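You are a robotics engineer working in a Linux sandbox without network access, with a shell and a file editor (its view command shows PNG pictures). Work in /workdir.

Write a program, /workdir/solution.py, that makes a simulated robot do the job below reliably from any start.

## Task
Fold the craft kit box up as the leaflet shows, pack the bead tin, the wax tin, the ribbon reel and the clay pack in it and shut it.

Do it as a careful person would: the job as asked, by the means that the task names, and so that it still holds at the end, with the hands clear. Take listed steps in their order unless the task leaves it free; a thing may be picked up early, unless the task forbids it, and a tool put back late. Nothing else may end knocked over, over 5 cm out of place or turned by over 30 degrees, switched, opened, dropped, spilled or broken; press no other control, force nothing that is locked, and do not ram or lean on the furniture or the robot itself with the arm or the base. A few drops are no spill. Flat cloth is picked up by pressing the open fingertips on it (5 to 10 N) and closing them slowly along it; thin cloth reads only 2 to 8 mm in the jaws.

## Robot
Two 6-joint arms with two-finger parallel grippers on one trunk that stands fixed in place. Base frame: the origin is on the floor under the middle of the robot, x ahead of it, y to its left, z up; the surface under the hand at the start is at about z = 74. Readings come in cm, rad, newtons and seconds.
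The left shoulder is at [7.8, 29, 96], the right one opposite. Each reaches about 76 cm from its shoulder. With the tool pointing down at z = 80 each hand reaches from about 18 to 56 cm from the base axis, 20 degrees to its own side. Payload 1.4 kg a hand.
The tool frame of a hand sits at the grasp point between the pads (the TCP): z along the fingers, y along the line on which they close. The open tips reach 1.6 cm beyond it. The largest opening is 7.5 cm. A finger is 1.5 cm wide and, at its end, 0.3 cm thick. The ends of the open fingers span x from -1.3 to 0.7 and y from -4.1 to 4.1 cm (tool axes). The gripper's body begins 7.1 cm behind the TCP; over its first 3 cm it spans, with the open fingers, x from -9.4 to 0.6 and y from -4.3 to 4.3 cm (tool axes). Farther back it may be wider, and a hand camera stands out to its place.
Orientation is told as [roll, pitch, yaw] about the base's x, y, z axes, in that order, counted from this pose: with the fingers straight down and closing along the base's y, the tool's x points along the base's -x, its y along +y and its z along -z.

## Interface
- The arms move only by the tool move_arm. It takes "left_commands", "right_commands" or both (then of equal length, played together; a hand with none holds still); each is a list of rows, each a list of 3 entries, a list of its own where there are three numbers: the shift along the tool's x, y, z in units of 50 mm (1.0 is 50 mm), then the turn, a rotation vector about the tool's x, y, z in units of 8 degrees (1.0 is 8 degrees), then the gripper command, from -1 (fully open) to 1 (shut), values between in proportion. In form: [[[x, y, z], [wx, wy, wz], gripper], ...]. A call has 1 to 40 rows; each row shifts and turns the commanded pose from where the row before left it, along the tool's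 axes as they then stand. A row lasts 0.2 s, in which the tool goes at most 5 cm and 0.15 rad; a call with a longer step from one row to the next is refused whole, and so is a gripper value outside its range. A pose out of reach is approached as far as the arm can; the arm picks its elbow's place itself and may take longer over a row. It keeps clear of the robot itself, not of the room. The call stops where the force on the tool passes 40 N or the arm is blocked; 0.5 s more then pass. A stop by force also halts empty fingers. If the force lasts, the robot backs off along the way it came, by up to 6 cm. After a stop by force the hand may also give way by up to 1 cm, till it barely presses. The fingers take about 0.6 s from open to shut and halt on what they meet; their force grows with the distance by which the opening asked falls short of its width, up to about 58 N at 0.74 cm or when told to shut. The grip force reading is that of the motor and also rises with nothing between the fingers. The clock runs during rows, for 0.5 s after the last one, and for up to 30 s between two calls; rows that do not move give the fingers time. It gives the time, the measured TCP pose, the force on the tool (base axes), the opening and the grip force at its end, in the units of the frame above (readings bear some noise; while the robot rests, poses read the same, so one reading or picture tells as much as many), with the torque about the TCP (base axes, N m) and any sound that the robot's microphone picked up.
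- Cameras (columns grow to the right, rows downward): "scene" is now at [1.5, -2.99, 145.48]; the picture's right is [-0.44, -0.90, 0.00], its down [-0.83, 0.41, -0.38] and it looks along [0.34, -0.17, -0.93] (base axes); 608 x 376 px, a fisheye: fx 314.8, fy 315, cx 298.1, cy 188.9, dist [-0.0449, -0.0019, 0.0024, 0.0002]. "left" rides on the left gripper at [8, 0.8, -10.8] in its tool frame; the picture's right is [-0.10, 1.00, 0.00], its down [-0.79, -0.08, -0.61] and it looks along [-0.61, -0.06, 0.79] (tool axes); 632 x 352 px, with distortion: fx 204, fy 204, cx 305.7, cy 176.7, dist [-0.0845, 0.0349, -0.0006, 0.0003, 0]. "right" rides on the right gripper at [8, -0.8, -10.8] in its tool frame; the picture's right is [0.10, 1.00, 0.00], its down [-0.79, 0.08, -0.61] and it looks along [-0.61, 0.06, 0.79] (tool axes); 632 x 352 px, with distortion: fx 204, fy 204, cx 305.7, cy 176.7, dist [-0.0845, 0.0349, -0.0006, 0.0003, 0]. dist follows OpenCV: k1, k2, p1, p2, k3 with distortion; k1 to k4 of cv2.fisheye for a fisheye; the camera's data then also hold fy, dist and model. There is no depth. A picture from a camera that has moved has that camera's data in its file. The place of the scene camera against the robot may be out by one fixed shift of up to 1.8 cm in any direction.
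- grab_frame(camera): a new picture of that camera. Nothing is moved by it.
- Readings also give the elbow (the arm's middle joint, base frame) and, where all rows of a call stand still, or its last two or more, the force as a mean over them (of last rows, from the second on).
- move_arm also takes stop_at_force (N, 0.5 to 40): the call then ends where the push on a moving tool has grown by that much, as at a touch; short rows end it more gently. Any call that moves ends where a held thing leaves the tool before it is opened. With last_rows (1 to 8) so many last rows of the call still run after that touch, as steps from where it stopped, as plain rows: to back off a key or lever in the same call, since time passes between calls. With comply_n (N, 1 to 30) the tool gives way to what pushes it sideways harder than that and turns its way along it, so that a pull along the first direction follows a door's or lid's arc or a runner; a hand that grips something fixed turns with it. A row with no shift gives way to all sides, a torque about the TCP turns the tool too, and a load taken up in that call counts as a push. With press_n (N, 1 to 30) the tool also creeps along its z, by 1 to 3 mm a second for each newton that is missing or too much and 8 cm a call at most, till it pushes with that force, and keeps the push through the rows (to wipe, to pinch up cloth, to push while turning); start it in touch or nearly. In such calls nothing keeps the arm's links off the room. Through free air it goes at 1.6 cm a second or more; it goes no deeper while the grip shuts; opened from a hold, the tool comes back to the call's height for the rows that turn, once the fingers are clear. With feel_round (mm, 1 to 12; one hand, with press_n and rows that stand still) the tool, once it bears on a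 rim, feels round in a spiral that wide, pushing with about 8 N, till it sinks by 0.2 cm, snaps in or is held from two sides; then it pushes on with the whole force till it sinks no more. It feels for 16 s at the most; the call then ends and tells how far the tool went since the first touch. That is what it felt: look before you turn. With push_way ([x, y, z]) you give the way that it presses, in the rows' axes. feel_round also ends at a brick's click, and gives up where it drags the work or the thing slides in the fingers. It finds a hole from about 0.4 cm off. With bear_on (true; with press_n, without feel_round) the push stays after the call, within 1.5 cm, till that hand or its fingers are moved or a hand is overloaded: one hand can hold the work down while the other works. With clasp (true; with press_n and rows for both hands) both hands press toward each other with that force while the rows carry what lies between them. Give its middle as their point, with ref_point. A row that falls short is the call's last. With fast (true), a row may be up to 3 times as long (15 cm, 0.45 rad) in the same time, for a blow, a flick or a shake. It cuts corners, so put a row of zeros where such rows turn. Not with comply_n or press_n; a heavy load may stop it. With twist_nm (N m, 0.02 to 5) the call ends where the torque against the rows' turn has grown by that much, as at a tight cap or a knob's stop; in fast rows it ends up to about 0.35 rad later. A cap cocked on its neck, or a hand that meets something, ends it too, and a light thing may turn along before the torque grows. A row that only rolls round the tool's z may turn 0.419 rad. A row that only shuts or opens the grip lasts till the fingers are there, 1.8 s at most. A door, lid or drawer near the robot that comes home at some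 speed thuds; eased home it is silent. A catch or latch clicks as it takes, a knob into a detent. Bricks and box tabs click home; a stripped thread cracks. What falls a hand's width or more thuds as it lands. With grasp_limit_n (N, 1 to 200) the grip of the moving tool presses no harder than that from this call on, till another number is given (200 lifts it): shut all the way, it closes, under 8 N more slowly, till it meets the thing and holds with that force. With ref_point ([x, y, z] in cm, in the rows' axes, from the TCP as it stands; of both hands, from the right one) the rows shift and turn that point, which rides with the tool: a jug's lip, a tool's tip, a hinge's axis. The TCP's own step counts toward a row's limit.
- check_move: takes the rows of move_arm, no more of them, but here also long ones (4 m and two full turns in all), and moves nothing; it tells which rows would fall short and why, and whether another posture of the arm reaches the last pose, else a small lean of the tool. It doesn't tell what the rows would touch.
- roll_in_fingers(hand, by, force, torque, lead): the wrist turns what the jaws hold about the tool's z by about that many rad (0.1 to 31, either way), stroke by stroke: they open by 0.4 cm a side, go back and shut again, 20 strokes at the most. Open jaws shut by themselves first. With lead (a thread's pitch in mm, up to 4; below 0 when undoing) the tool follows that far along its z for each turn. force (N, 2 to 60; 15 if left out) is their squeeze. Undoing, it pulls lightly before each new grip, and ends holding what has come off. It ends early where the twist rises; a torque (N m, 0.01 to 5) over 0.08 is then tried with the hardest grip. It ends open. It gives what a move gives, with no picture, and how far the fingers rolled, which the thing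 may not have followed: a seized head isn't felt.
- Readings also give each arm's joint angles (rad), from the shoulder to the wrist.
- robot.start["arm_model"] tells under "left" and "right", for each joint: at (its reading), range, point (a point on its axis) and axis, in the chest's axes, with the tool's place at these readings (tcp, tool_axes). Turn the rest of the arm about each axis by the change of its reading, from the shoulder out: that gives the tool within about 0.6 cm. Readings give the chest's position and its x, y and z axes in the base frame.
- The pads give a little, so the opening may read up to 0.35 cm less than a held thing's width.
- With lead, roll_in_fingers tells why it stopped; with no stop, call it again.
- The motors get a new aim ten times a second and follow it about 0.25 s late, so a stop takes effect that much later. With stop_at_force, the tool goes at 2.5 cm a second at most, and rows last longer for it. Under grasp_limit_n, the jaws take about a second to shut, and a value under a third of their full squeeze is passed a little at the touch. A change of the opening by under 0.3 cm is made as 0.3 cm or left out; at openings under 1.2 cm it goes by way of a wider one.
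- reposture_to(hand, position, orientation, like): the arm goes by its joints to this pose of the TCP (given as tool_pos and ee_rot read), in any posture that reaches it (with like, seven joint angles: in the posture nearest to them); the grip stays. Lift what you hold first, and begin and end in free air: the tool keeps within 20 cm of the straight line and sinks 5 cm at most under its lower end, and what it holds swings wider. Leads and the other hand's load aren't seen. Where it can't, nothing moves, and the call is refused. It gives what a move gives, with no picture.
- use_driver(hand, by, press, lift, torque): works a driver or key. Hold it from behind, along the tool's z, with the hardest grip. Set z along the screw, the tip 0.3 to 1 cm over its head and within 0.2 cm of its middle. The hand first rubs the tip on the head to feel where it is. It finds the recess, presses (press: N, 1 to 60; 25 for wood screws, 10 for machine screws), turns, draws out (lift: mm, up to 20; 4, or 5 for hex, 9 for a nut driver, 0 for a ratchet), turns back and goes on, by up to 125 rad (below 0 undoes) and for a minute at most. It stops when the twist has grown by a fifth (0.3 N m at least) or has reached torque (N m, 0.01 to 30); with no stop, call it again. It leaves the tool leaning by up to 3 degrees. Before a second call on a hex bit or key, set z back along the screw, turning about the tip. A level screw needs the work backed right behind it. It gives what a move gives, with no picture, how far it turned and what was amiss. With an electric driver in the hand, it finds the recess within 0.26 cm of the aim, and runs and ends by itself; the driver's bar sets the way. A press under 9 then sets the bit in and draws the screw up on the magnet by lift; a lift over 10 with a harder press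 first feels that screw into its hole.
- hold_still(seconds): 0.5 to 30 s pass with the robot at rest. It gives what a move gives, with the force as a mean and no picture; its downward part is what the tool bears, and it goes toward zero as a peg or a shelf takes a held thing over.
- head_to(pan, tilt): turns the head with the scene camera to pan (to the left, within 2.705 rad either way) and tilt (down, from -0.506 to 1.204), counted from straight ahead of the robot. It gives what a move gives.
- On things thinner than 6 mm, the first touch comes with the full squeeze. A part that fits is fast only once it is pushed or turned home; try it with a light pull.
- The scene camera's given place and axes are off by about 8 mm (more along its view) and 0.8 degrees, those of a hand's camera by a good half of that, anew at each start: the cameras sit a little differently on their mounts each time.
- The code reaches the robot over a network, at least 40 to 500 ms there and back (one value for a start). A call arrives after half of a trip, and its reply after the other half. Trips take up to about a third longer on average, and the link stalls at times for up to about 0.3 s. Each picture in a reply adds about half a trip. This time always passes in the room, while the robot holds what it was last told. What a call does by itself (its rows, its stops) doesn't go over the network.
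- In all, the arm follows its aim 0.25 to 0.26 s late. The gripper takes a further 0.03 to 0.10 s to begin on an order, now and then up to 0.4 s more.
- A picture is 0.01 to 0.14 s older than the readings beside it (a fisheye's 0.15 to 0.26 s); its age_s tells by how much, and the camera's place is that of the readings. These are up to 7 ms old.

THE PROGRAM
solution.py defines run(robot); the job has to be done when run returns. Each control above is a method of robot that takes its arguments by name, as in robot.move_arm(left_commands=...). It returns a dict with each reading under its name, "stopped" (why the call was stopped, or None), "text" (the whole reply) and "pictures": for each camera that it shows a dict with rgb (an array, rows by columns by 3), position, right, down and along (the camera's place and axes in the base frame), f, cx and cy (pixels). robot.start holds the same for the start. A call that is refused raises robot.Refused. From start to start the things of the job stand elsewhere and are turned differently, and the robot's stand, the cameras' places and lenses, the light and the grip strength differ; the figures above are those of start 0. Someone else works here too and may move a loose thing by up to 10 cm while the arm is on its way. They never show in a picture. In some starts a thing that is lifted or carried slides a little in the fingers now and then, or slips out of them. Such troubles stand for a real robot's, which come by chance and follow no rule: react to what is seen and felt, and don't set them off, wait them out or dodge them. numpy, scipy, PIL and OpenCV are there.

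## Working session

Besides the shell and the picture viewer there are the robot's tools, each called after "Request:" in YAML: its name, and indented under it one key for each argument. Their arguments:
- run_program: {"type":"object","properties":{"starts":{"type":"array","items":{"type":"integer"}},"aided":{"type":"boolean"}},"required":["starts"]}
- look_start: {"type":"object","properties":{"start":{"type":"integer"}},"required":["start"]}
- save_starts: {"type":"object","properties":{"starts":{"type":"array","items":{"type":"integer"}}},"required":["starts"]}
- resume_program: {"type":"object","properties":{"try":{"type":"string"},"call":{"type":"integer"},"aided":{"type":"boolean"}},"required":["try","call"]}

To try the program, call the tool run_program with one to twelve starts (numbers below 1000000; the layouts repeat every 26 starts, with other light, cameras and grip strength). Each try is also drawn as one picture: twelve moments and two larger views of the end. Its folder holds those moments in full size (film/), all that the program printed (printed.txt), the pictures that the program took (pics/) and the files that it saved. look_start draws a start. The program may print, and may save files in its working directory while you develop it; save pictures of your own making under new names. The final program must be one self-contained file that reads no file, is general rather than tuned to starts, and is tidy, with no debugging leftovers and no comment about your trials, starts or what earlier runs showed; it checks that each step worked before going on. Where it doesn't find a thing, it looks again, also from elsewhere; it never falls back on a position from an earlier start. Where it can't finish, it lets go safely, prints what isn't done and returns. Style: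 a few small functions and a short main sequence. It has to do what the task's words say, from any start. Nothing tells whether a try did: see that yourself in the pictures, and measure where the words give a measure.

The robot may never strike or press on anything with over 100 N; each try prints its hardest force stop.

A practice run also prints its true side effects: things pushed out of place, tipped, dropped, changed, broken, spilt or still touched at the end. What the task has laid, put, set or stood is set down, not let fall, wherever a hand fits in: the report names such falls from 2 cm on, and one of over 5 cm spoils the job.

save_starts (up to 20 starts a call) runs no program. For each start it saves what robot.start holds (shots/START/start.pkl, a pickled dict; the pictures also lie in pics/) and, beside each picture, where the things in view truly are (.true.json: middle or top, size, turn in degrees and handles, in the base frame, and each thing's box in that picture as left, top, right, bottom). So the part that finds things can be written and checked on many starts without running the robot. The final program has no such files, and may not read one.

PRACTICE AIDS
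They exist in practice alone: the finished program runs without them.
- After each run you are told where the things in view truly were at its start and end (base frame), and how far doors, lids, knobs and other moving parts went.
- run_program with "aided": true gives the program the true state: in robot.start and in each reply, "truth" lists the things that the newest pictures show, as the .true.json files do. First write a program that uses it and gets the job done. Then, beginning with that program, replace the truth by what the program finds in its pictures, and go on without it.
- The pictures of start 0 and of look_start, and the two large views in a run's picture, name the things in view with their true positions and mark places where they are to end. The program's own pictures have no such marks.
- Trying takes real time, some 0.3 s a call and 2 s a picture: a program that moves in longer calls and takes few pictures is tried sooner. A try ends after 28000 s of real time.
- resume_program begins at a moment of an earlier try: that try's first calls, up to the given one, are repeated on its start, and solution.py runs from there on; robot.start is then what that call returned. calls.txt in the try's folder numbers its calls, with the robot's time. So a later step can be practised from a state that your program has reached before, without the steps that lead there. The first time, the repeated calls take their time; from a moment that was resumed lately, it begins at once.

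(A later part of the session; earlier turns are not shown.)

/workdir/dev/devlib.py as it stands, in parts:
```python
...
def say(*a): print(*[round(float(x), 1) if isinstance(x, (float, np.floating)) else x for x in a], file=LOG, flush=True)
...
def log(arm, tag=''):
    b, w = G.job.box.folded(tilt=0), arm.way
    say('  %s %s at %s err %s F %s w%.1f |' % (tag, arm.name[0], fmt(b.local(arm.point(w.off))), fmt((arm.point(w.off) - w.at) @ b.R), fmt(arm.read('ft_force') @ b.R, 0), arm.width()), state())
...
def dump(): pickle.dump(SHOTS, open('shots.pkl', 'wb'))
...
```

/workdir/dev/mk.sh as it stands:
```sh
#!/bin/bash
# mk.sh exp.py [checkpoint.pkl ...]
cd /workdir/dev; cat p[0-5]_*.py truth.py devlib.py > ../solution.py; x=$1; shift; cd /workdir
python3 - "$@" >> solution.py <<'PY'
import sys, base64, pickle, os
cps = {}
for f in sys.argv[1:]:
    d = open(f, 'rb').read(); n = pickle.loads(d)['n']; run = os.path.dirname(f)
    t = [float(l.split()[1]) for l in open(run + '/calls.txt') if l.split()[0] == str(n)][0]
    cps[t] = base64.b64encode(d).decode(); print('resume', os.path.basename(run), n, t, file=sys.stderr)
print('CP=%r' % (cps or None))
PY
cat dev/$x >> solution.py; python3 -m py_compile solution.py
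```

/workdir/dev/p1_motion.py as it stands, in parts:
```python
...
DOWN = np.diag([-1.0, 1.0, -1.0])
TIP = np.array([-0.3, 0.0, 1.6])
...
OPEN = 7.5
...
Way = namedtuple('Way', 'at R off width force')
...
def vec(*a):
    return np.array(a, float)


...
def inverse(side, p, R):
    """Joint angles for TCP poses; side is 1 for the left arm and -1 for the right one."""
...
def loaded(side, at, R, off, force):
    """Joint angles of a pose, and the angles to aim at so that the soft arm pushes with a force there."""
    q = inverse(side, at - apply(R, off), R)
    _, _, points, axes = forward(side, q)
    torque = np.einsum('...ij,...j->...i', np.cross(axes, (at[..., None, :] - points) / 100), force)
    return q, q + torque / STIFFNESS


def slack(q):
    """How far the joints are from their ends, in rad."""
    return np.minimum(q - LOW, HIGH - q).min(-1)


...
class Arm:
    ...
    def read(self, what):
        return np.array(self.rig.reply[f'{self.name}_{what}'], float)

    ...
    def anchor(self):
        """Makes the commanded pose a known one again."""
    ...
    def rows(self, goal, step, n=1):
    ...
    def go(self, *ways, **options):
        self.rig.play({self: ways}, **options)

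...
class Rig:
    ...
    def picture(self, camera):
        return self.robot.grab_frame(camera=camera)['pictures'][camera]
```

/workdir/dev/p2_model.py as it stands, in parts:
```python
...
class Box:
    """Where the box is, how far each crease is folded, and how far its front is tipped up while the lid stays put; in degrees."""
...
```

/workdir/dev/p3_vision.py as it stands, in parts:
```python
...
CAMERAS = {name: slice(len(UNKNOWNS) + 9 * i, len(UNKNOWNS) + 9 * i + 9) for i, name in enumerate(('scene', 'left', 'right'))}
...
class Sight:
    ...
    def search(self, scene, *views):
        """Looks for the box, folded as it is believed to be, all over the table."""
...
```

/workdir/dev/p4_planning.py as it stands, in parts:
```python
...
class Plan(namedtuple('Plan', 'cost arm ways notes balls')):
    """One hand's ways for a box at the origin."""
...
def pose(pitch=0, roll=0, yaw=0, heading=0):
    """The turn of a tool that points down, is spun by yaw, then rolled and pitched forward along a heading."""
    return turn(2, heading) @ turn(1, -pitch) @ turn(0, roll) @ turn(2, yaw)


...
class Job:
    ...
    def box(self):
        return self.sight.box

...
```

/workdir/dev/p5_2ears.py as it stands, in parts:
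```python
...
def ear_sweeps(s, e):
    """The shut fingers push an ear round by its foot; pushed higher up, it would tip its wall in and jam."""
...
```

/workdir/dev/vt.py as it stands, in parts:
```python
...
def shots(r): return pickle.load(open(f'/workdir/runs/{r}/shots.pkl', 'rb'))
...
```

View /workdir/tmp/m.png

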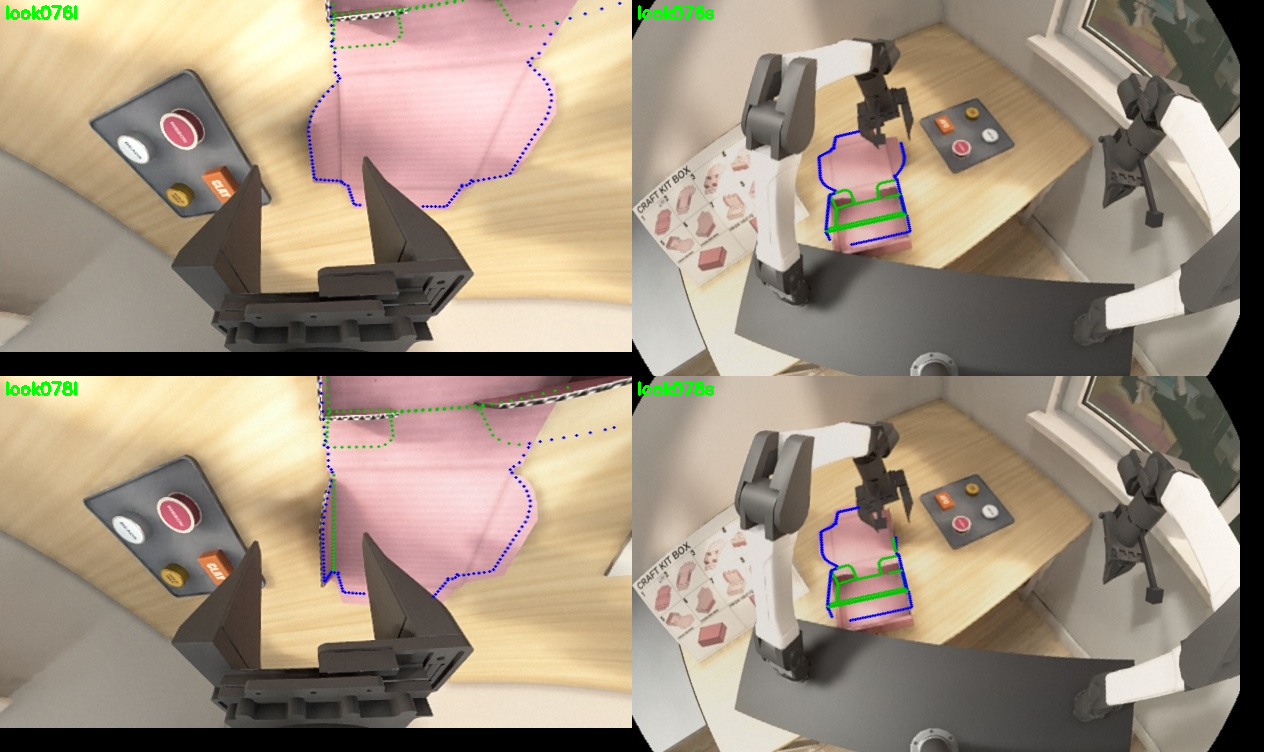

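View /workdir/runs/060_start1/film.png

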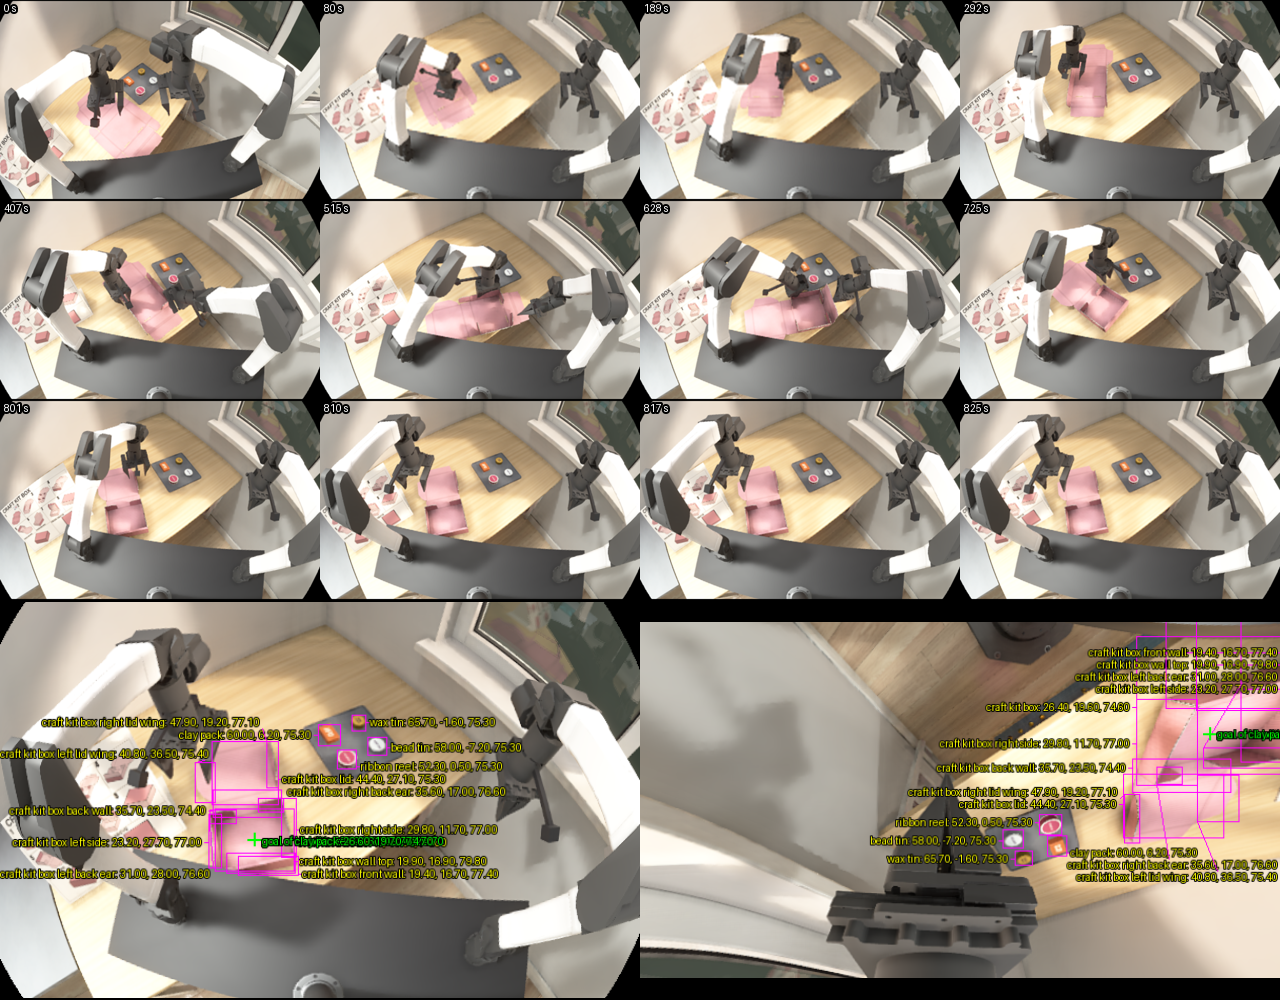

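```bash
cd /workdir; cat > dev/x6.py <<'EOF'
import re
def run(robot):
    rig = Rig(robot); arm = rig.left; arm.anchor(); rig.right.anchor(); rig.right.go(rig.right.home, step=3)
    arm.go(Way(vec(34, 20, 92), pose(-55) @ DOWN, TIP, OPEN, np.zeros(3)), step=3, still=3)
    cv2.imwrite('back1.png', rig.picture('left')['rgb'][..., ::-1])
    arm.go(Way(vec(34, 22, 86), pose(-45, heading=-10) @ DOWN, TIP, OPEN, np.zeros(3)), step=3, still=3)
    p = rig.picture('left'); cv2.imwrite('back2.png', p['rgb'][..., ::-1]); pickle.dump(p, open('back2.pkl', 'wb'))
    arm.go(Way(vec(34, 20, 92), pose(-55) @ DOWN, TIP, 0, np.zeros(3)), step=3, still=3)
    for y in (4, 14, 24, 34):
        out = []
        for z in (72, 75, 77, 79, 81, 83, 86, 89):
            p0, R0 = arm.aim; R = R0; rows = []
            for x in [30] + list(np.arange(25, 6, -0.5)):
                p = vec(x, y, z) - R @ TIP; rows.append([(R.T @ (p - p0) / 5).tolist(), [0, 0, 0], 1]); p0 = p
            t = robot.check_move(left_commands=rows)['text']
            m = re.search(r'row (\d+): ([^;]*)', t)
            out.append('%d:%s' % (z, '%.1f%s' % (25 - 0.5 * (int(m.group(1)) - 2), '' if 'body' in m.group(2) else '?') if m else '-'))
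        say(y, *out)
    say(t[:600])
EOF
bash dev/mk.sh x6.py
```

```text
(no output)
```

Request:
run_program:
  starts: [1]

```text
start 1: the program crashed; ended at 7 s after 4 calls; force stops 0; side effects: none; picture: runs/061_start1/film.png
truly, at the start (base frame, cm): craft kit box middle [33.3, 11.1, 74.1], turned -47.0 degrees; bead tin middle [58.0, -7.2, 75.3], turned 36.0 degrees; craft kit box inside top [33.4, 11.2, 74.3], turned -47.0 degrees; wax tin middle [65.7, -1.6, 75.3], turned 36.0 degrees; ribbon reel middle [52.3, 0.5, 75.3], turned 36.0 degrees; clay pack middle [60.0, 6.2, 75.3], turned 36.0 degrees; craft kit box left side middle [25.7, 19.2, 74.1], turned to 0.0 degrees (shut 90.0, open 0.0); craft kit box front wall middle [25.9, 4.2, 74.1], turned to -0.0 degrees (shut 90.0, open 0.0); craft kit box back wall middle [40.6, 18.0, 74.1], turned to -0.0 degrees (shut 90.0, open 0.0); craft kit box wall top middle [23.9, 2.4, 74.1], turned to -0.0 degrees (shut 90.0, open 0.0); craft kit box left front ear middle [18.2, 12.2, 74.1], turned to -0.0 degrees (shut 90.0, open 0.0); craft kit box left back ear middle [33.1, 26.0, 74.1], turned to 0.0 degrees (shut 90.0, open 0.0); craft kit box right side middle [40.8, 3.0, 74.1], turned to 0.0 degrees (shut 90.0, open 0.0); craft kit box inner wall middle [21.9, 0.5, 74.1], turned to -0.0 degrees (shut 90.0, open 0.0); craft kit box right front ear middle [33.3, -4.0, 74.1], turned to -0.0 degrees (shut 90.0, open 0.0); craft kit box right back ear middle [48.1, 9.8, 74.1], turned to 0.0 degrees (shut 90.0, open 0.0)
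truly, at the end (base frame, cm): craft kit box middle [33.3, 11.1, 74.1], turned -47.0 degrees; bead tin middle [58.0, -7.2, 75.3], turned 36.0 degrees; craft kit box inside top [33.4, 11.2, 74.3], turned -47.0 degrees; wax tin middle [65.7, -1.6, 75.3], turned 36.0 degrees; ribbon reel middle [52.3, 0.5, 75.3], turned 36.0 degrees; clay pack middle [60.0, 6.2, 75.3], turned 36.0 degrees; craft kit box back wall middle [40.6, 18.0, 74.1], turned to -0.0 degrees (shut 90.0, open 0.0); craft kit box right back ear middle [48.1, 9.8, 74.1], turned to 0.0 degrees (shut 90.0, open 0.0); craft kit box right lid wing middle [54.7, 17.3, 74.1], turned to 0.0 degrees (shut 90.0, open 0.0); craft kit box lid middle [47.6, 24.5, 74.1], turned to -0.0 degrees (shut 90.0, open 0.0); craft kit box right side middle [40.8, 3.0, 74.1], turned to 0.0 degrees (shut 90.0, open 0.0); craft kit box lid flap middle [54.3, 30.7, 74.1], turned to 0.0 degrees (shut 90.0, open 0.0); craft kit box left lid wing middle [41.0, 32.0, 74.1], turned to 0.0 degrees (shut 90.0, open 0.0); craft kit box left back ear middle [33.1, 26.0, 74.1], turned to 0.0 degrees (shut 90.0, open 0.0); supplies tray middle [59.0, -0.5, 74.5], turned 36.0 degrees; craft kit box left side middle [25.7, 19.2, 74.1], turned to 0.0 degrees (shut 90.0, open 0.0)
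truly, parts that move: craft kit box left side turns from 90 (shut) to 0 (open) degrees: 0 at the start, 0 to 0 on the way, 0 at the end; craft kit box front wall turns from 90 (shut) to 0 (open) degrees: -0 at the start, -0 to -0 on the way, -0 at the end; craft kit box back wall turns from 90 (shut) to 0 (open) degrees: -0 at the start, -0 to -0 on the way, -0 at the end; craft kit box wall top turns from 90 (shut) to 0 (open) degrees: -0 at the start, -0 to -0 on the way, -0 at the end; craft kit box left front ear turns from 90 (shut) to 0 (open) degrees: -0 at the start, -0 to -0 on the way, -0 at the end; craft kit box left back ear turns from 90 (shut) to 0 (open) degrees: 0 at the start, 0 to 0 on the way, 0 at the end; craft kit box right side turns from 90 (shut) to 0 (open) degrees: 0 at the start, 0 to 0 on the way, 0 at the end; craft kit box inner wall turns from 90 (shut) to 0 (open) degrees: -0 at the start, -0 to -0 on the way, -0 at the end
Traceback (most recent call last):
  File "solution.py", line 1938, in run
    arm.go(Way(vec(34, 20, 92), pose(-55) @ DOWN, TIP, OPEN, np.zeros(3)), step=3, still=3)
    ~~~~~~^^^^^^^^^^^^^^^^^^^^^^^^^^^^^^^^^^^^^^^^^^^^^^^^^^^^^^^^^^^^^^^^^^^^^^^^^^^^^^^^^
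  File "solution.py", line 201, in go
    self.rig.play({self: ways}, **options)
    ~~~~~~~~~~~~~^^^^^^^^^^^^^^^^^^^^^^^^^
  File "solution.py", line 255, in play
    raise Halted('a hand has strayed')
<run_path>.Halted: a hand has strayed
```

```bash
cd /workdir; cat > tmp/t.py <<'EOF'
exec(open('/workdir/dev/vt.py').read())
np.set_printoptions(precision=2)
for at in ((34,20,92),(34,22,86),(30,24,80),(16,14,80),(16,24,80),(16,4,80)):
  for pit in (-30,-40,-55):
    R=pose(pit)@DOWN; q=inverse(1,vec(*at)-R@TIP,R); print(at,pit,q,round(slack(q),2))
EOF
python3 tmp/t.py
```

```text
(34, 20, 92) -30 [0.24 0.77 1.15 1.73 1.45 0.21] -0.2
(34, 20, 92) -40 [0.23 0.96 0.94 1.93 1.42 0.18] -0.4
(34, 20, 92) -55 [0.22 1.26 0.57 2.26 1.39 0.13] -0.73
(34, 22, 86) -30 [0.19 0.81 1.32 1.52 1.47 0.17] 0.01
(34, 22, 86) -40 [0.18 1.   1.11 1.73 1.45 0.14] -0.2
(34, 22, 86) -55 [0.17 1.3  0.74 2.06 1.43 0.1 ] -0.53
(30, 24, 80) -30 [0.16 0.77 1.67 1.22 1.49 0.14] 0.31
(30, 24, 80) -40 [0.15 0.94 1.48 1.41 1.47 0.12] 0.12
(30, 24, 80) -55 [0.14 1.21 1.18 1.7  1.45 0.08] -0.17
(16, 14, 80) -30 [0.61 0.48 2.18 0.92 1.28 0.55] 0.61
(16, 14, 80) -40 [0.57 0.65 2.05 1.05 1.22 0.46] 0.48
(16, 14, 80) -55 [0.53 0.9  1.86 1.27 1.14 0.32] 0.26
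(16, 24, 80) -30 [0.26 0.39 2.35 0.91 1.44 0.23] 0.62
(16, 24, 80) -40 [0.24 0.58 2.22 1.03 1.42 0.18] 0.5
(16, 24, 80) -55 [0.22 0.85 2.03 1.21 1.39 0.13] 0.32
(16, 4, 80) -30 [0.85 0.65 1.87 0.99 1.18 0.78] 0.54
(16, 4, 80) -40 [0.81 0.79 1.74 1.13 1.09 0.68] 0.4
(16, 4, 80) -55 [0.76 1.03 1.54 1.38 0.97 0.5 ] 0.15
```

```bash
cd /workdir; cat > dev/x6.py <<'EOF'
import re
def run(robot):
    rig = Rig(robot); arm = rig.left; arm.anchor(); rig.right.anchor(); rig.right.go(rig.right.home, step=3)
    arm.go(Way(vec(30, 24, 82), pose(-35) @ DOWN, TIP, OPEN, np.zeros(3)), step=3, still=3)
    p = rig.picture('left'); cv2.imwrite('back1.png', p['rgb'][..., ::-1]); pickle.dump(p, open('back1.pkl', 'wb'))
    arm.go(Way(vec(30, 24, 79), pose(-35) @ DOWN, TIP, 0, np.zeros(3)), step=3, still=3)
    for y in (4, 14, 24, 34):
        out = []
        for z in (68, 72, 75, 77, 79, 81, 83, 86, 89):
            p0, R0 = arm.aim; R = R0; rows = []
            for x in [27] + list(np.arange(25, 6, -0.5)):
                p = vec(x, y, z) - R @ TIP; rows.append([(R.T @ (p - p0) / 5).tolist(), [0, 0, 0], 1]); p0 = p
            t = robot.check_move(left_commands=rows)['text']
            m = re.search(r'row (\d+): ([^;]*)', t)
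            out.append('%d:%s' % (z, '%.1f%s' % (25 - 0.5 * (int(m.group(1)) - 2), '' if 'body' in m.group(2) else '?') if m else '-'))
        say(y, *out)
    say(t[:600])
EOF
bash dev/mk.sh x6.py
```

```text
(no output)
```

Request:
run_program:
  starts: [1]
  aided: true

```text
start 1: the program ran to its end; ended at 14 s after 42 calls; force stops 0; side effects: none; picture: runs/062_start1/film.png
truly, at the start (base frame, cm): craft kit box middle [33.3, 11.1, 74.1], turned -47.0 degrees; bead tin middle [58.0, -7.2, 75.3], turned 36.0 degrees; craft kit box inside top [33.4, 11.2, 74.3], turned -47.0 degrees; wax tin middle [65.7, -1.6, 75.3], turned 36.0 degrees; ribbon reel middle [52.3, 0.5, 75.3], turned 36.0 degrees; clay pack middle [60.0, 6.2, 75.3], turned 36.0 degrees; craft kit box left side middle [25.7, 19.2, 74.1], turned to 0.0 degrees (shut 90.0, open 0.0); craft kit box front wall middle [25.9, 4.2, 74.1], turned to -0.0 degrees (shut 90.0, open 0.0); craft kit box back wall middle [40.6, 18.0, 74.1], turned to -0.0 degrees (shut 90.0, open 0.0); craft kit box wall top middle [23.9, 2.4, 74.1], turned to -0.0 degrees (shut 90.0, open 0.0); craft kit box left front ear middle [18.2, 12.2, 74.1], turned to -0.0 degrees (shut 90.0, open 0.0); craft kit box left back ear middle [33.1, 26.0, 74.1], turned to 0.0 degrees (shut 90.0, open 0.0); craft kit box right side middle [40.8, 3.0, 74.1], turned to 0.0 degrees (shut 90.0, open 0.0); craft kit box inner wall middle [21.9, 0.5, 74.1], turned to -0.0 degrees (shut 90.0, open 0.0); craft kit box right front ear middle [33.3, -4.0, 74.1], turned to -0.0 degrees (shut 90.0, open 0.0); craft kit box right back ear middle [48.1, 9.8, 74.1], turned to 0.0 degrees (shut 90.0, open 0.0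)
truly, at the end (base frame, cm): craft kit box middle [33.3, 11.1, 74.1], turned -47.0 degrees; bead tin middle [58.0, -7.2, 75.3], turned 36.0 degrees; craft kit box inside top [33.4, 11.2, 74.3], turned -47.0 degrees; wax tin middle [65.7, -1.6, 75.3], turned 36.0 degrees; ribbon reel middle [52.3, 0.5, 75.3], turned 36.0 degrees; clay pack middle [60.0, 6.2, 75.3], turned 36.0 degrees; craft kit box left back ear middle [33.1, 26.0, 74.1], turned to 0.0 degrees (shut 90.0, open 0.0); craft kit box left side middle [25.7, 19.2, 74.1], turned to 0.0 degrees (shut 90.0, open 0.0); craft kit box back wall middle [40.6, 18.0, 74.1], turned to -0.0 degrees (shut 90.0, open 0.0); craft kit box left lid wing middle [41.0, 32.0, 74.1], turned to 0.0 degrees (shut 90.0, open 0.0); craft kit box left front ear middle [18.2, 12.2, 74.1], turned to -0.0 degrees (shut 90.0, open 0.0); craft kit box lid middle [47.6, 24.5, 74.1], turned to -0.0 degrees (shut 90.0, open 0.0); craft kit box front wall middle [25.9, 4.2, 74.1], turned to -0.0 degrees (shut 90.0, open 0.0); craft kit box right back ear middle [48.1, 9.8, 74.1], turned to 0.0 degrees (shut 90.0, open 0.0); craft kit box wall top middle [23.9, 2.4, 74.1], turned to -0.0 degrees (shut 90.0, open 0.0); craft kit box right side middle [40.8, 3.0, 74.1], turned to 0.0 degrees (shut 90.0, open 0.0)
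truly, parts that move: craft kit box left side turns from 90 (shut) to 0 (open) degrees: 0 at the start, 0 to 0 on the way, 0 at the end; craft kit box front wall turns from 90 (shut) to 0 (open) degrees: -0 at the start, -0 to -0 on the way, -0 at the end; craft kit box back wall turns from 90 (shut) to 0 (open) degrees: -0 at the start, -0 to -0 on the way, -0 at the end; craft kit box wall top turns from 90 (shut) to 0 (open) degrees: -0 at the start, -0 to -0 on the way, -0 at the end; craft kit box left front ear turns from 90 (shut) to 0 (open) degrees: -0 at the start, -0 to -0 on the way, -0 at the end; craft kit box left back ear turns from 90 (shut) to 0 (open) degrees: 0 at the start, 0 to 0 on the way, 0 at the end; craft kit box right side turns from 90 (shut) to 0 (open) degrees: 0 at the start, 0 to 0 on the way, 0 at the end; craft kit box inner wall turns from 90 (shut) to 0 (open) degrees: -0 at the start, -0 to -0 on the way, -0 at the end
```

```bash
cd /workdir; cat runs/062_start1/log.txt
```

```text
4 68:16.0 72:11.5 75:13.5 77:15.5 79:16.5 81:16.5 83:16.5 86:25.5? 89:25.5?
14 68:16.0 72:11.5 75:13.5 77:15.5 79:16.5 81:16.5 83:16.5 86:15.5 89:25.5?
24 68:16.0 72:11.5 75:14.0 77:15.0 79:16.5 81:16.5 83:16.5 86:15.5 89:9.0
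34 68:16.0 72:11.5 75:13.5 77:15.0 79:16.5 81:16.5 83:16.5 86:15.5 89:9.5
left hand would fall short: row 33, 34, 35, 36, 37, 38, 39 (row 33: the arm would meet the robot's body; short by 0.7 cm and 0.0 rad; no clear posture reaches the last pose from here)
```

View /workdir/runs/062_start1/back1.png

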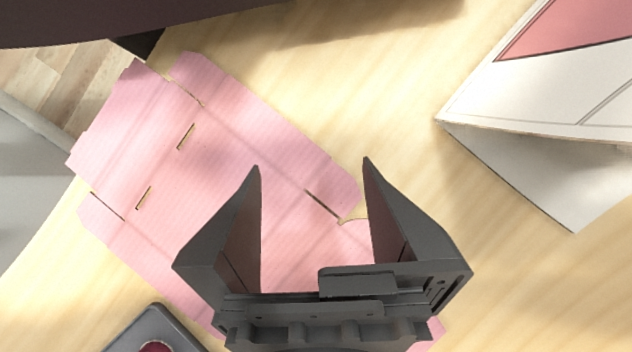

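```bash
cd /workdir; cat runs/060_start19/log.txt | cut -c1-210 | awk '/== sides/{p=1} p'; for s in 9 15 16 21 22; do echo "#### $s"; awk '/== back/{p=1} p' runs/060_start$s/log.txt | grep -E "HALTED|STOP|TEXT|APART|lies|items|seen|draw|sighted|pick.*False|lay.*False|shut" | cut -c1-170; done
```

```text
== sides c121 t253 real 430
   slide l0 49,22,-2 46,24,-22 46,24,-21
   plans r3:(-1,67,()) l6:(120,15,0,(30,15)) l6:(0,30)
 lfe sweep c139 t295 #27 [45.4 23.6 y-22] LS70 lfe67 RS70
 lfe press c145 t311 #29 [45.4 23.6 y-22] LS76 lfe84
   slide l2 46,24,-22 55,15,-2 55,15,-2
   plans l2:(1,82,()) r7:(150,15,60,(30,15)) r4:(0,40)
 rfe sweep c167 t355 #35 [54.7 14.8 y-2] LS84 RS64 rfe11
   plans l2:(1,82,()) r14:(330,30,0,(30,15)) r4:(0,40)
 rfe sweep c182 t385 #39 [54.9 15.0 y-1] rfe17
   plans l2:(1,82,()) r19:(150,15,60,(30,15)) r4:(0,40)
   HALTED c194 a hand has strayed
 rfe sweep c203 t426 #43 [55.1 15.3 y0] LS80 RS66 rfe41
   plans l2:(1,82,()) r4:(0,40)
 rfe press c213 t448 #46 [55.2 15.4 y0] LS84 RS76
   plans l2:(1,82,()) r19:(150,15,60,(30,15)) r16:(0,40)
   HALTED c225 a hand has strayed
 rfe sweep c234 t489 #50 [55.2 15.5 y0] LS80
   plans l2:(1,82,()) r19:(150,15,60,(30,15)) r16:(0,40)
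   HALTED c241 a hand has strayed
FAILED the right front ear is not folded in
last [55.3 15.6 y1] RS78
end real 874
#### 9
   STOP 357 stopped in row 3 (left hand): the held thing left the tool; the commanded pose is now the measured one
   HALTED c357 stopped in row 3 (le
   STOP 395 stopped in row 5 (left hand): the held thing left the tool; the commanded pose is now the measured one
   HALTED c395 stopped in row 5 (le
   STOP 432 stopped in row 22 (left hand): the held thing left the tool; the commanded pose is now the measured one
   HALTED c432 stopped in row 22 (l
   STOP 433 stopped (left hand): the held thing left the tool; the commanded pose is now the measured one
   sighted 462 right clay pack 3 True 36.3,-20.3,30.0 true 37.3,-19.5,75.3 y32
   lies -2.7,-3.6 (-2.2, -3.4) -2.9,-3.6,1.2
   sighted 478 left bead tin 3 True 40.7,-7.3,0.0 true 40.4,-6.2,75.3 y32
   lies 2.7,3.9 (3.6, 3.4) 2.8,3.9,1.2
   sighted 494 left wax tin 3 True 32.5,-12.1,0.0 true 32.3,-11.3,75.3 y32
   lies -2.3,3.7 (-2.2, 3.4) -2.7,3.8,1.2
   sighted 510 left ribbon reel 3 True 46.1,-16.1,0.0 true 45.5,-14.4,75.3 y32
   lies 4.4,-3.1 (3.6, -3.4) 4.2,-2.9,1.2
   items 2.8,3.9,1.2 -2.6,3.8,1.2 4.2,-2.9,1.2 -3.0,-3.4,1.2
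   seen 21.8+-0.1
 shut c559 t1146 #129 [36.1 16.0 y-78] T83 B88 L94 tk85
   seen 89.0+90.7
== shut c561 t1154 real 1748
#### 15
   STOP 549 stopped in row 22 (left hand): the held thing left the tool; the commanded pose is now the measured one
   HALTED c549 stopped in row 22 (l
   sighted 566 left bead tin 3 True 55.6,-5.3,0.0 true 55.4,-5.7,75.3 y136
   lies 4.6,3.0 (3.6, 3.4) 4.6,2.9,1.2
   sighted 590 right wax tin 3 True 62.2,-11.9,0.0 true 62.3,-12.4,75.3 y136
   lies -2.5,3.4 (-2.2, 3.4) -2.4,3.2,1.2
   sighted 606 left ribbon reel 3 True 61.4,2.1,0.0 true 62.1,1.2,75.3 y136
   lies -2.1,-3.5 (-2.2, -3.4) -1.8,-3.6,1.2
 draw c624 [57.6 -6.3 52.9] [-3.7 -1.6  0. ] true 61.1,-6.0,74.5 y137
 draw c630 [56.7 -6.6 53.4] [-3.9 -1.  -0. ] true 59.4,-6.3,74.5 y142
 draw c636 [56.7 -6.4 55.1] [-3.9 -0.7  0. ] true 58.1,-6.8,74.5 y143
   sighted 640 right clay pack 3 True 64.6,-5.1,140.0 true 64.9,-5.9,75.3 y143
   lies 2.9,-3.5 (3.6, -3.4) 3.3,-3.6,1.2
   items 4.6,3.2,1.2 -2.4,3.3,1.2 -1.8,-3.7,1.2 3.3,-3.6,1.2
   seen 22.7+0.0
 shut c689 t1675 #149 [38.7 13.7 y-114] L94 tk86
   seen 89.1+91.4
== shut c691 t1687 real 2412
#### 16
   sighted 460 right clay pack 3 True 39.2,-20.7,140.0 true 40.2,-20.6,75.3 y140
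   lies -2.7,3.6 (-2.2, 3.4) -2.6,3.6,1.2
   sighted 476 right bead tin 3 True 52.8,-19.5,0.0 true 53.8,-19.4,75.3 y140
   lies 2.9,-3.2 (3.6, -3.4) 2.8,-3.0,1.2
   sighted 492 right wax tin 3 True 45.6,-13.5,0.0 true 46.4,-13.2,75.3 y140
   lies -2.4,-3.9 (-2.2, -3.4) -2.2,-4.0,1.2
   sighted 508 right ribbon reel 3 True 46.4,-27.3,0.0 true 47.7,-26.8,75.3 y140
 pick c513 ribbon reel r0 (10, 4.6) False w3.0
   sighted 517 right ribbon reel 3 True 50.8,-20.7,0.0 true 51.9,-20.5,75.3 y140
   lies 3.0,1.9 (3.6, 3.4) 3.1,1.9,1.2
   items 2.9,-3.1,1.2 -2.2,-4.0,1.2 3.1,1.9,1.2 -2.6,3.6,1.2
   seen 23.6+-0.1
 shut c559 t1289 #122 [36.6 12.5 y-103] B88 L94 tk85
   seen 88.3+91.9
== shut c561 t1298 real 1899
#### 21
   STOP 408 stopped in row 3 (left hand): the force on the tool passed its limit at 40 N (the readings are from after the stop); the
   HALTED c408 stopped in row 3 (le
   STOP 438 stopped in row 22 (left hand): the held thing left the tool; the commanded pose is now the measured one
   HALTED c438 stopped in row 22 (l
   STOP 439 stopped (left hand): the held thing left the tool; the commanded pose is now the measured one
   sighted 516 right clay pack 3 True 55.8,-10.6,40.0 true 57.0,-11.1,75.3 y42
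   lies -3.1,-3.9 None -3.5,-3.6,1.2
   sighted 532 left clay pack 3 True 34.1,3.8,50.0 true 35.7,3.7,75.2 y49
   lies -2.3,-3.3 (-2.2, -3.4) -2.3,-2.9,1.2
   sighted 548 right wax tin 3 True 49.8,-4.0,0.0 true 50.5,-4.0,75.3 y42
   lies -1.9,3.7 (-2.2, 3.4) -2.1,4.1,1.2
   sighted 564 right bead tin 3 True 56.2,2.0,0.0 true 57.6,2.5,75.3 y43
   lies 3.8,-2.7 (3.6, -3.4) 3.9,-2.5,1.2
   sighted 580 right ribbon reel 3 True 62.4,-5.2,0.0 true 64.1,-4.6,75.3 y43
   lies 3.9,4.2 (3.6, 3.4) 3.8,4.3,1.2
   items 3.8,-2.6,1.2 -2.1,4.1,1.2 3.8,4.3,1.2 -2.4,-2.8,1.2
   seen 22.2+-0.0
 shut c630 t1414 #137 [34.9 9.0 y80] L94 tk85
   seen 88.4+91.3
== shut c632 t1421 real 2071
#### 22
   sighted 616 right clay pack 3 True 55.1,-23.3,130.0 true 55.0,-23.3,75.3 y130
   lies -2.9,-3.5 (-2.2, -3.4) -3.3,-3.4,1.2
   sighted 632 right bead tin 3 True 41.1,-22.3,0.0 true 41.4,-22.1,75.3 y130
   lies 3.5,-3.6 (3.6, -3.4) 3.5,-3.7,1.2
   sighted 648 right wax tin 3 True 47.5,-29.9,0.0 true 47.6,-29.5,75.3 y130
   lies -2.7,3.2 (-2.2, 3.4) -2.8,3.4,1.2
   sighted 664 right ribbon reel 3 True 48.3,-16.1,0.0 true 48.8,-15.9,75.3 y130
   lies 3.3,3.8 (3.6, 3.4) 3.4,3.8,1.2
   items 3.6,-3.7,1.2 -2.7,3.4,1.2 3.4,3.8,1.2 -3.3,-3.4,1.2
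   seen 18.2+-0.1
 shut c713 t1681 #150 [31.4 -6.5 y87] B88 L94 tk86
   seen 89.1+90.2
== shut c715 t1691 real 2385
```

```bash
cd /workdir; awk '$1>=156 && $1<=226' runs/060_start19/moves.txt | cut -c1-170; grep "   look" runs/060_start19/log.txt | tail -30 | cut -c1-120
```

```text
158 l rows 3 t336.0 at 50.8,25.8,81.8 miss -0.7,0.3,-0.4 lead 0.3,-0.0,0.8 2 deg want 0,0,0 F 1,-1,0 w4.0/4.0 g0 [54.6 14.7 y-2] 
160 l rows 10 t339.4 at 52.1,24.2,76.4 miss -0.3,0.0,0.0 lead -0.3,-0.1,-1.3 1 deg want 0,0,0 F -1,0,4 w0.2/0.0 g60 [54.7 14.9 y-1] LS85
161 l rows 3 t340.6 at 52.0,24.3,76.3 miss -0.4,0.1,-0.2 lead -3.8,0.6,-4.6 9 deg want 0,0,-12 F 2,1,14 w0.2/0.0 g59 [54.7 14.9 y-1] 
162 r rows 21 t345.4 at 43.4,3.0,81.2 miss -0.1,-0.3,-0.5 lead -0.6,0.3,-0.8 1 deg want 0,0,0 F 0,0,1 w0.0/0.0 g45 [54.7 14.9 y-1] 
164 r rows 25 t351.2 at 50.3,9.9,78.5 miss 2.8,-0.1,2.0 lead -0.4,-0.9,-1.4 3 deg want 4,-1,0 F -1,-2,0 w0.0/0.0 g46 [54.7 14.9 y-1] RS78 rfe48
165 r rows 17 t355.2 at 44.2,8.8,82.1 miss -0.1,-0.2,-0.2 lead 0.3,0.4,1.3 1 deg want 0,0,0 F -1,-0,-1 w0.0/0.0 g46 [54.7 14.8 y-2] RS64 rfe11
168 l rows 10 t359.7 at 50.5,24.6,82.1 miss -0.3,-0.1,-0.1 lead -0.3,0.3,0.5 0 deg want 0,0,0 F 1,0,-0 w3.0/3.0 g0 [54.8 14.8 y-2] LS80
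172 r rows 21 t366.0 at 28.9,-28.0,98.3 miss -0.1,0.0,0.3 lead -0.0,0.1,0.5 2 deg want 0,0,0 F -0,1,-0 w0.0/0.0 g46 [54.8 14.8 y-2] 
173 l rows 3 t367.2 at 51.4,25.3,82.8 miss -0.0,0.2,0.5 lead -0.0,0.1,-1.0 1 deg want 0,0,0 F -2,-1,-0 w4.0/4.0 g0 [54.8 14.8 y-2] 
175 l rows 10 t370.6 at 52.2,24.1,76.5 miss -0.2,-0.1,0.1 lead -0.4,0.1,-1.3 1 deg want 0,0,0 F -0,1,4 w0.2/0.0 g60 [54.9 15.0 y-1] LS84
176 l rows 3 t371.8 at 52.1,24.2,76.3 miss -0.3,-0.0,-0.1 lead -4.0,0.6,-4.7 9 deg want 0,0,-12 F 3,-1,17 w0.2/0.0 g60 [54.9 15.0 y-1] 
177 r rows 17 t375.8 at 42.8,2.9,81.1 miss -0.6,-0.5,-0.6 lead -0.1,0.4,-0.5 1 deg want 0,0,0 F -0,0,1 w0.0/0.0 g46 [54.9 15.0 y-1] 
179 r rows 25 t381.6 at 50.3,9.6,78.6 miss 2.6,-0.1,2.1 lead -0.2,-1.0,-1.5 4 deg want 4,-1,0 F -2,-2,1 w0.0/0.0 g46 [54.9 15.0 y-1] RS66 rfe51
180 r rows 17 t385.6 at 44.3,8.3,81.8 miss -0.2,-0.3,-0.5 lead 0.3,0.4,1.5 1 deg want 0,0,0 F -0,-0,-1 w0.0/0.0 g46 [54.9 15.0 y-1] rfe17
183 l rows 10 t390.2 at 50.4,24.7,81.9 miss -0.4,-0.2,-0.3 lead -0.3,0.3,0.7 1 deg want 0,0,0 F 1,0,0 w3.0/3.0 g0 [54.9 15.0 y-1] LS80
187 r rows 19 t396.1 at 28.9,-28.1,98.2 miss -0.1,-0.1,0.2 lead 0.0,0.1,0.6 1 deg want 0,0,0 F -1,-0,-1 w0.0/0.0 g46 [54.9 15.0 y-1] 
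188 l rows 3 t397.3 at 51.3,24.9,82.5 miss -0.1,-0.0,0.2 lead 0.0,0.3,-0.7 1 deg want 0,0,0 F -2,0,-1 w4.0/4.0 g0 [54.9 15.0 y-1] 
190 l rows 9 t400.5 at 52.0,24.5,76.4 miss -0.3,0.1,-0.0 lead -0.3,-0.1,-1.2 2 deg want 0,0,0 F 0,1,4 w0.2/0.0 g60 [55.0 15.3 y0] LS84
191 l rows 3 t401.6 at 51.9,24.5,76.2 miss -0.4,0.1,-0.2 lead -3.8,0.6,-4.6 9 deg want 0,0,-12 F -3,1,16 w0.2/0.0 g60 [55.0 15.3 y0] 
192 r rows 21 t406.4 at 43.4,3.1,81.3 miss -0.2,-0.2,-0.4 lead -0.5,0.2,-0.8 2 deg want 0,0,0 F -1,-0,0 w0.0/0.0 g46 [55.1 15.3 y0] 
194 r rows 25 t412.2 at 50.6,10.2,78.7 miss 2.9,0.1,2.2 lead -0.3,-1.1,-1.6 4 deg want 4,-1,0 F -2,-2,-0 w0.0/0.0 g46 [55.1 15.3 y0] rfe54
197 l rows 2 t415.0 at 52.0,24.5,76.5 miss 0.1,-0.0,0.2 lead -0.1,0.0,-0.2 0 deg want 0,0,0 F -1,-1,-0 w4.0/4.0 g0 [55.1 15.3 y0] LS80
198 l rows 5 t416.6 at 52.1,24.6,85.9 miss 0.2,-0.0,-0.1 lead 0.0,0.0,1.4 1 deg want 0,0,0 F -0,0,0 w4.0/4.0 g0 [55.1 15.3 y0] 
199 r rows 2 t417.9 at 50.1,9.6,78.1 miss 0.0,0.1,0.1 lead -0.0,-0.1,-0.1 0 deg want 0,0,0 F -1,0,0 w4.0/4.0 g0 [55.1 15.3 y0] rfe40
200 r rows 5 t419.5 at 50.2,9.7,85.6 miss 0.2,0.1,-0.4 lead -0.0,0.0,1.9 1 deg want 0,0,0 F -1,-0,-2 w4.0/4.0 g0 [55.1 15.3 y0] 
201 l rows 9 t421.9 at 28.7,28.0,98.4 miss -0.3,0.0,0.4 lead -0.5,0.3,-0.2 1 deg want 0,0,0 F 1,-0,1 w4.0/4.0 g0 [55.1 15.3 y0] 
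202 r rows 22 t426.9 at 28.7,-28.0,98.1 miss -0.3,-0.0,0.1 lead -0.5,0.1,0.0 2 deg want 0,0,0 F 0,-0,0 w4.0/4.0 g0 [55.1 15.3 y0] 
204 l rows 10 t430.6 at 51.1,25.7,81.9 miss -0.4,0.1,-0.3 lead 0.0,0.0,-0.8 1 deg want 0,0,0 F -1,1,0 w4.0/4.0 g0 [55.1 15.3 y0] 
206 l rows 10 t434.0 at 52.1,24.5,76.2 miss -0.2,-0.2,-0.2 lead -0.4,-0.1,-1.0 1 deg want 0,0,0 F 0,0,3 w0.2/0.0 g60 [55.2 15.4 y0] LS84
207 l rows 3 t435.1 at 52.0,24.6,76.0 miss -0.3,-0.1,-0.4 lead -4.0,0.5,-4.3 9 deg want 0,0,-12 F -4,2,14 w0.2/0.0 g60 [55.2 15.4 y0] 
208 r rows 19 t439.8 at 42.5,7.7,82.0 miss -0.4,0.1,-0.0 lead 0.1,-0.4,-1.3 1 deg want 0,0,0 F -0,0,0 w6.4/6.4 g0 [55.2 15.4 y0] 
210 r rows 22 t445.0 at 51.9,7.4,75.8 miss 0.0,-0.2,0.3 lead -0.1,-0.1,-1.1 1 deg want 0,0,0 F -2,-2,0 w1.5/1.5 g0 [55.2 15.4 y0] RS87
211 r rows 15 t448.6 at 44.8,7.7,81.4 miss -0.1,-0.0,-0.6 lead 0.2,0.4,2.1 2 deg want 0,0,0 F 0,0,-0 w6.0/6.0 g0 [55.2 15.4 y0] RS76
214 l rows 9 t453.0 at 50.5,24.9,81.9 miss -0.3,-0.3,-0.3 lead -0.4,0.3,0.7 1 deg want 0,0,0 F 1,0,-0 w3.0/3.0 g0 [55.2 15.4 y0] LS80
218 r rows 19 t458.8 at 28.7,-28.4,98.1 miss -0.3,-0.4,0.1 lead -0.6,0.3,-0.0 1 deg want 0,0,0 F 0,-1,1 w6.0/6.0 g0 [55.2 15.4 y0] 
219 l rows 3 t460.0 at 51.6,25.2,82.5 miss 0.0,-0.2,0.2 lead -0.1,0.3,-0.6 1 deg want 0,0,0 F -0,1,-0 w4.0/4.0 g0 [55.2 15.4 y0] 
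221 l rows 9 t463.2 at 52.2,24.5,76.2 miss -0.3,-0.2,-0.2 lead -0.4,-0.0,-1.0 1 deg want 0,0,0 F -1,1,3 w0.2/0.0 g60 [55.2 15.5 y0] LS84
222 l rows 3 t464.4 at 52.0,24.5,76.1 miss -0.4,-0.2,-0.4 lead -3.9,0.6,-4.4 9 deg want 0,0,-12 F 1,1,14 w0.2/0.0 g60 [55.2 15.5 y0] 
223 r rows 21 t469.6 at 43.8,3.6,81.4 miss -0.2,-0.1,-0.3 lead -0.5,0.0,-0.9 1 deg want 0,0,0 F 0,1,2 w0.0/0.0 g46 [55.2 15.5 y0] 
225 r rows 25 t475.4 at 50.9,10.4,78.9 miss 2.9,0.0,2.4 lead -0.3,-1.0,-1.7 4 deg want 4,-1,0 F -1,-2,0 w0.0/0.0 g46 [55.2 15.5 y0] rfe54
```

```bash
cd /workdir; cat > tmp/t.py <<'EOF'
exec(open('/workdir/dev/vt.py').read())
np.set_printoptions(precision=2)
S=shots('060_start19')
for n in (0,10,27,34,38): print(n,[S[n]['errors'][CAMERAS[c]] for c in ('left','right')])
s=S[34]; box=Box(*s['box']); print(box.x,box.y,box.yaw)
m=ear_sweeps(-1,-1); i=m.notes.index((150,15,60,(30,15))); e=s['errors'][CAMERAS['right']]
for w in Plan(0,None,m.ways[i],None,None).at(box):
    print(w.at, loaded(-1,w.at,w.R,w.off,w.force)[1], loaded(-1,w.at-e[6:],w.R,w.off,w.force)[1]-np.radians(e[:6]))
EOF
python3 tmp/t.py
```

```text
0 [array([-0.14,  0.37, -0.86, -1.61,  0.75, -2.38,  0.24,  0.09,  0.06]), array([0., 0., 0., 0., 0., 0., 0., 0., 0.])]
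10 [array([-0.73,  0.19, -0.49, -0.63, -0.02, -3.24,  0.41,  0.37, -0.01]), array([0., 0., 0., 0., 0., 0., 0., 0., 0.])]
27 [array([-0.46, -0.54,  0.79, -1.09, -0.11, -3.09,  0.46,  0.04,  0.24]), array([-0.56,  0.47,  0.25,  1.33, -0.02,  2.7 ,  0.14,  0.04,  0.03])]
34 [array([-0.28, -0.27,  0.72, -1.3 , -0.4 , -2.91,  0.22,  0.36,  0.24]), array([-0.47,  0.59, -0.07,  1.39, -0.34,  2.98,  0.22, -0.23, -0.3 ])]
38 [array([-0.14, -0.28,  0.75, -1.49, -0.47, -2.96,  0.07,  0.17,  0.23]), array([-0.86,  0.52, -0.12,  2.24, -1.39,  2.16,  0.58, -0.2 , -0.45])]
54.81704059732019 15.430417391273648 -1.7485087570684772
[43.13  3.48 81.7 ] [ 0.64  0.53  2.01 -0.02  1.11 -1.76] [ 0.66  0.51  2.01 -0.04  1.12 -1.8 ]
[43.13  3.48 75.7 ] [ 0.64  0.7   2.03 -0.22  1.11 -1.76] [ 0.66  0.68  2.04 -0.24  1.12 -1.8 ]
[43.21  6.28 75.7 ] [ 0.7   0.75  1.95 -0.2   1.14 -1.71] [ 0.71  0.73  1.95 -0.22  1.15 -1.75]
[43.38  7.68 76.04] [ 0.81  0.75  2.   -0.45  1.36 -1.71] [ 0.82  0.73  2.   -0.47  1.37 -1.76]
[44.26  8.92 76.31] [ 0.89  0.8   1.92 -0.44  1.64 -1.76] [ 0.9   0.78  1.92 -0.46  1.65 -1.81]
[45.7   9.74 76.47] [ 0.91  0.87  1.62 -0.02  1.81 -1.77] [ 0.92  0.86  1.62 -0.04  1.82 -1.82]
[47.43 10.01 76.5 ] [ 0.88  1.01  1.25  0.44  1.83 -1.77] [ 0.89  1.    1.24  0.43  1.84 -1.81]
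[49.12  9.67 76.5 ] [ 0.86  1.16  0.92  0.78  1.84 -1.77] [ 0.87  1.15  0.91  0.76  1.85 -1.82]
[45.7   9.74 76.47] [ 0.92  0.88  1.64  0.04  1.78 -1.77] [ 0.94  0.87  1.63  0.03  1.79 -1.81]
[44.26  8.92 76.31] [ 0.89  0.81  1.93 -0.37  1.64 -1.75] [ 0.91  0.79  1.93 -0.39  1.65 -1.8 ]
[44.26  8.92 82.31] [ 0.89  0.64  1.93 -0.19  1.64 -1.75] [ 0.91  0.62  1.92 -0.21  1.65 -1.8 ]
```

```bash
cd /workdir; cat > tmp/c2.py <<'EOF'
import glob,re,sys
for r in sorted(sum([glob.glob('runs/%s_start*'%n) for n in sys.argv[1:]],[])):
    t=open(r+'/log.txt').read(); M={int(l.split()[0]):l for l in open(r+'/moves.txt')}; out=[]
    for e,c in re.findall(r' (\w+) sweep c(\d+)',t):
        c=int(c); ms=[M[k] for k in (c-3,c-2) if k in M]
        if len(ms)<2: out.append(e+'?'); continue
        z=re.search(r'at \S+,(\S+) miss',ms[0]).group(1); a=[re.search(e+r'(-?\d+)',m) for m in ms]
        out.append('%s z%.1f %s>%s'%(e,float(z)-74,*[x.group(1) if x else '-' for x in a]))
    print(r[5:8],r[14:],' | '.join(out))
EOF
python3 tmp/c2.py 059 060
```

```text
059 1 rfe z12.5 70>- | lbe z3.2 130>74 | lfe z3.4 125>74 | rbe z3.8 123>66
059 10 lfe z3.2 102>64 | rbe z3.2 136>82 | rfe z4.0 128>81 | lbe z2.6 139>75
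059 11 rbe z3.3 147>84 | lfe z3.8 112>63 | lbe z3.0 134>74 | rfe z4.2 118>66
059 12 rbe z3.1 131>73 | rfe z12.2 72>- | lfe z3.3 113>65 | lbe z2.7 141>75
059 13 rbe z2.7 150>81 | lbe z3.0 142>76 | rfe z3.3 121>80 | lfe z3.9 112>68
059 14 lbe z3.2 133>73 | rfe z12.5 ->- | rfe z4.0 111>67 | lfe z3.2 126>72 | rbe z3.3 84>38 | rbe z3.7 116>68
059 23 rfe z3.2 122>79 | rbe z3.0 137>78 | lfe z3.5 104>66 | lbe z2.5 144>78
059 4 lfe z4.7 120>67 | rfe z3.3 134>85 | rbe z1.9 148>81 | lbe z3.1 141>75
059 6 lbe z3.4 139>79 | rfe z4.6 118>68 | lfe z3.2 127>71 | rbe z4.1 100>45 | rbe z3.2 99>64
059 7 rbe z3.5 31>19 | rbe z3.7 132>80 | lfe z4.7 46>29 | lfe z4.7 118>65 | rfe z11.9 ->- | rfe z11.8 ->- | lbe z3.1 142>83
059 8 lfe z3.8 12>8 | lfe z3.1 126>69 | rbe z1.9 153>82 | lbe z2.8 136>74 | rfe z4.7 41>12 | rfe z4.2 122>74
059 9 lfe z3.6 110>62 | rbe z3.2 128>78 | lbe z2.8 143>80 | rfe z3.6 126>78
060 1 rfe z12.3 71>- | lbe z3.0 128>73 | lfe z3.4 126>75 | rbe z3.8 119>69
060 11 rbe z3.7 141>83 | lfe z3.0 108>62 | lbe z3.0 134>75 | rfe z4.1 122>69
060 14 lbe z2.0 21>7 | lbe z3.1 139>75 | rbe z3.1 138>77 | rfe z12.0 ->- | lfe z2.7 121>73
060 15 lbe z3.2 139>80 | rfe z4.2 121>40 | rfe z4.8 126>67 | lfe z4.6 127>68 | rbe z3.7 126>71
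060 16 rbe z3.1 136>81 | lfe z3.2 108>63 | lbe z2.7 137>76 | rfe z4.5 43>12 | rfe z4.4 118>74
060 17 lbe z3.1 138>75 | rbe z2.4 152>82 | lfe z3.3 103>62 | rfe z4.2 43>11 | rfe z3.8 122>79
060 18 rbe z2.8 145>85 | lfe z3.1 106>61 | lbe z2.4 116>61 | rfe z3.0 130>85
060 19 lfe z4.1 115>67 | rfe z4.5 48>11 | rfe z4.6 51>17 | rfe z11.6 ->- | rfe z11.7 41>-
060 20 lbe z3.0 143>86 | rfe z3.6 108>64 | lfe z3.1 118>66 | rbe z3.5 116>71
060 21 rfe z12.1 63>- | lbe z2.3 153>82 | lfe z11.7 ->- | rbe z2.9 141>75
060 22 rbe z2.9 148>81 | lbe z3.1 133>72 | rfe z4.3 123>68 | lfe z5.0 123>67
060 9 lfe z3.5 112>63 | rbe z3.1 130>79 | lbe z2.8 146>77 | rfe z4.0 40>13 | rfe z4.2 120>78
```

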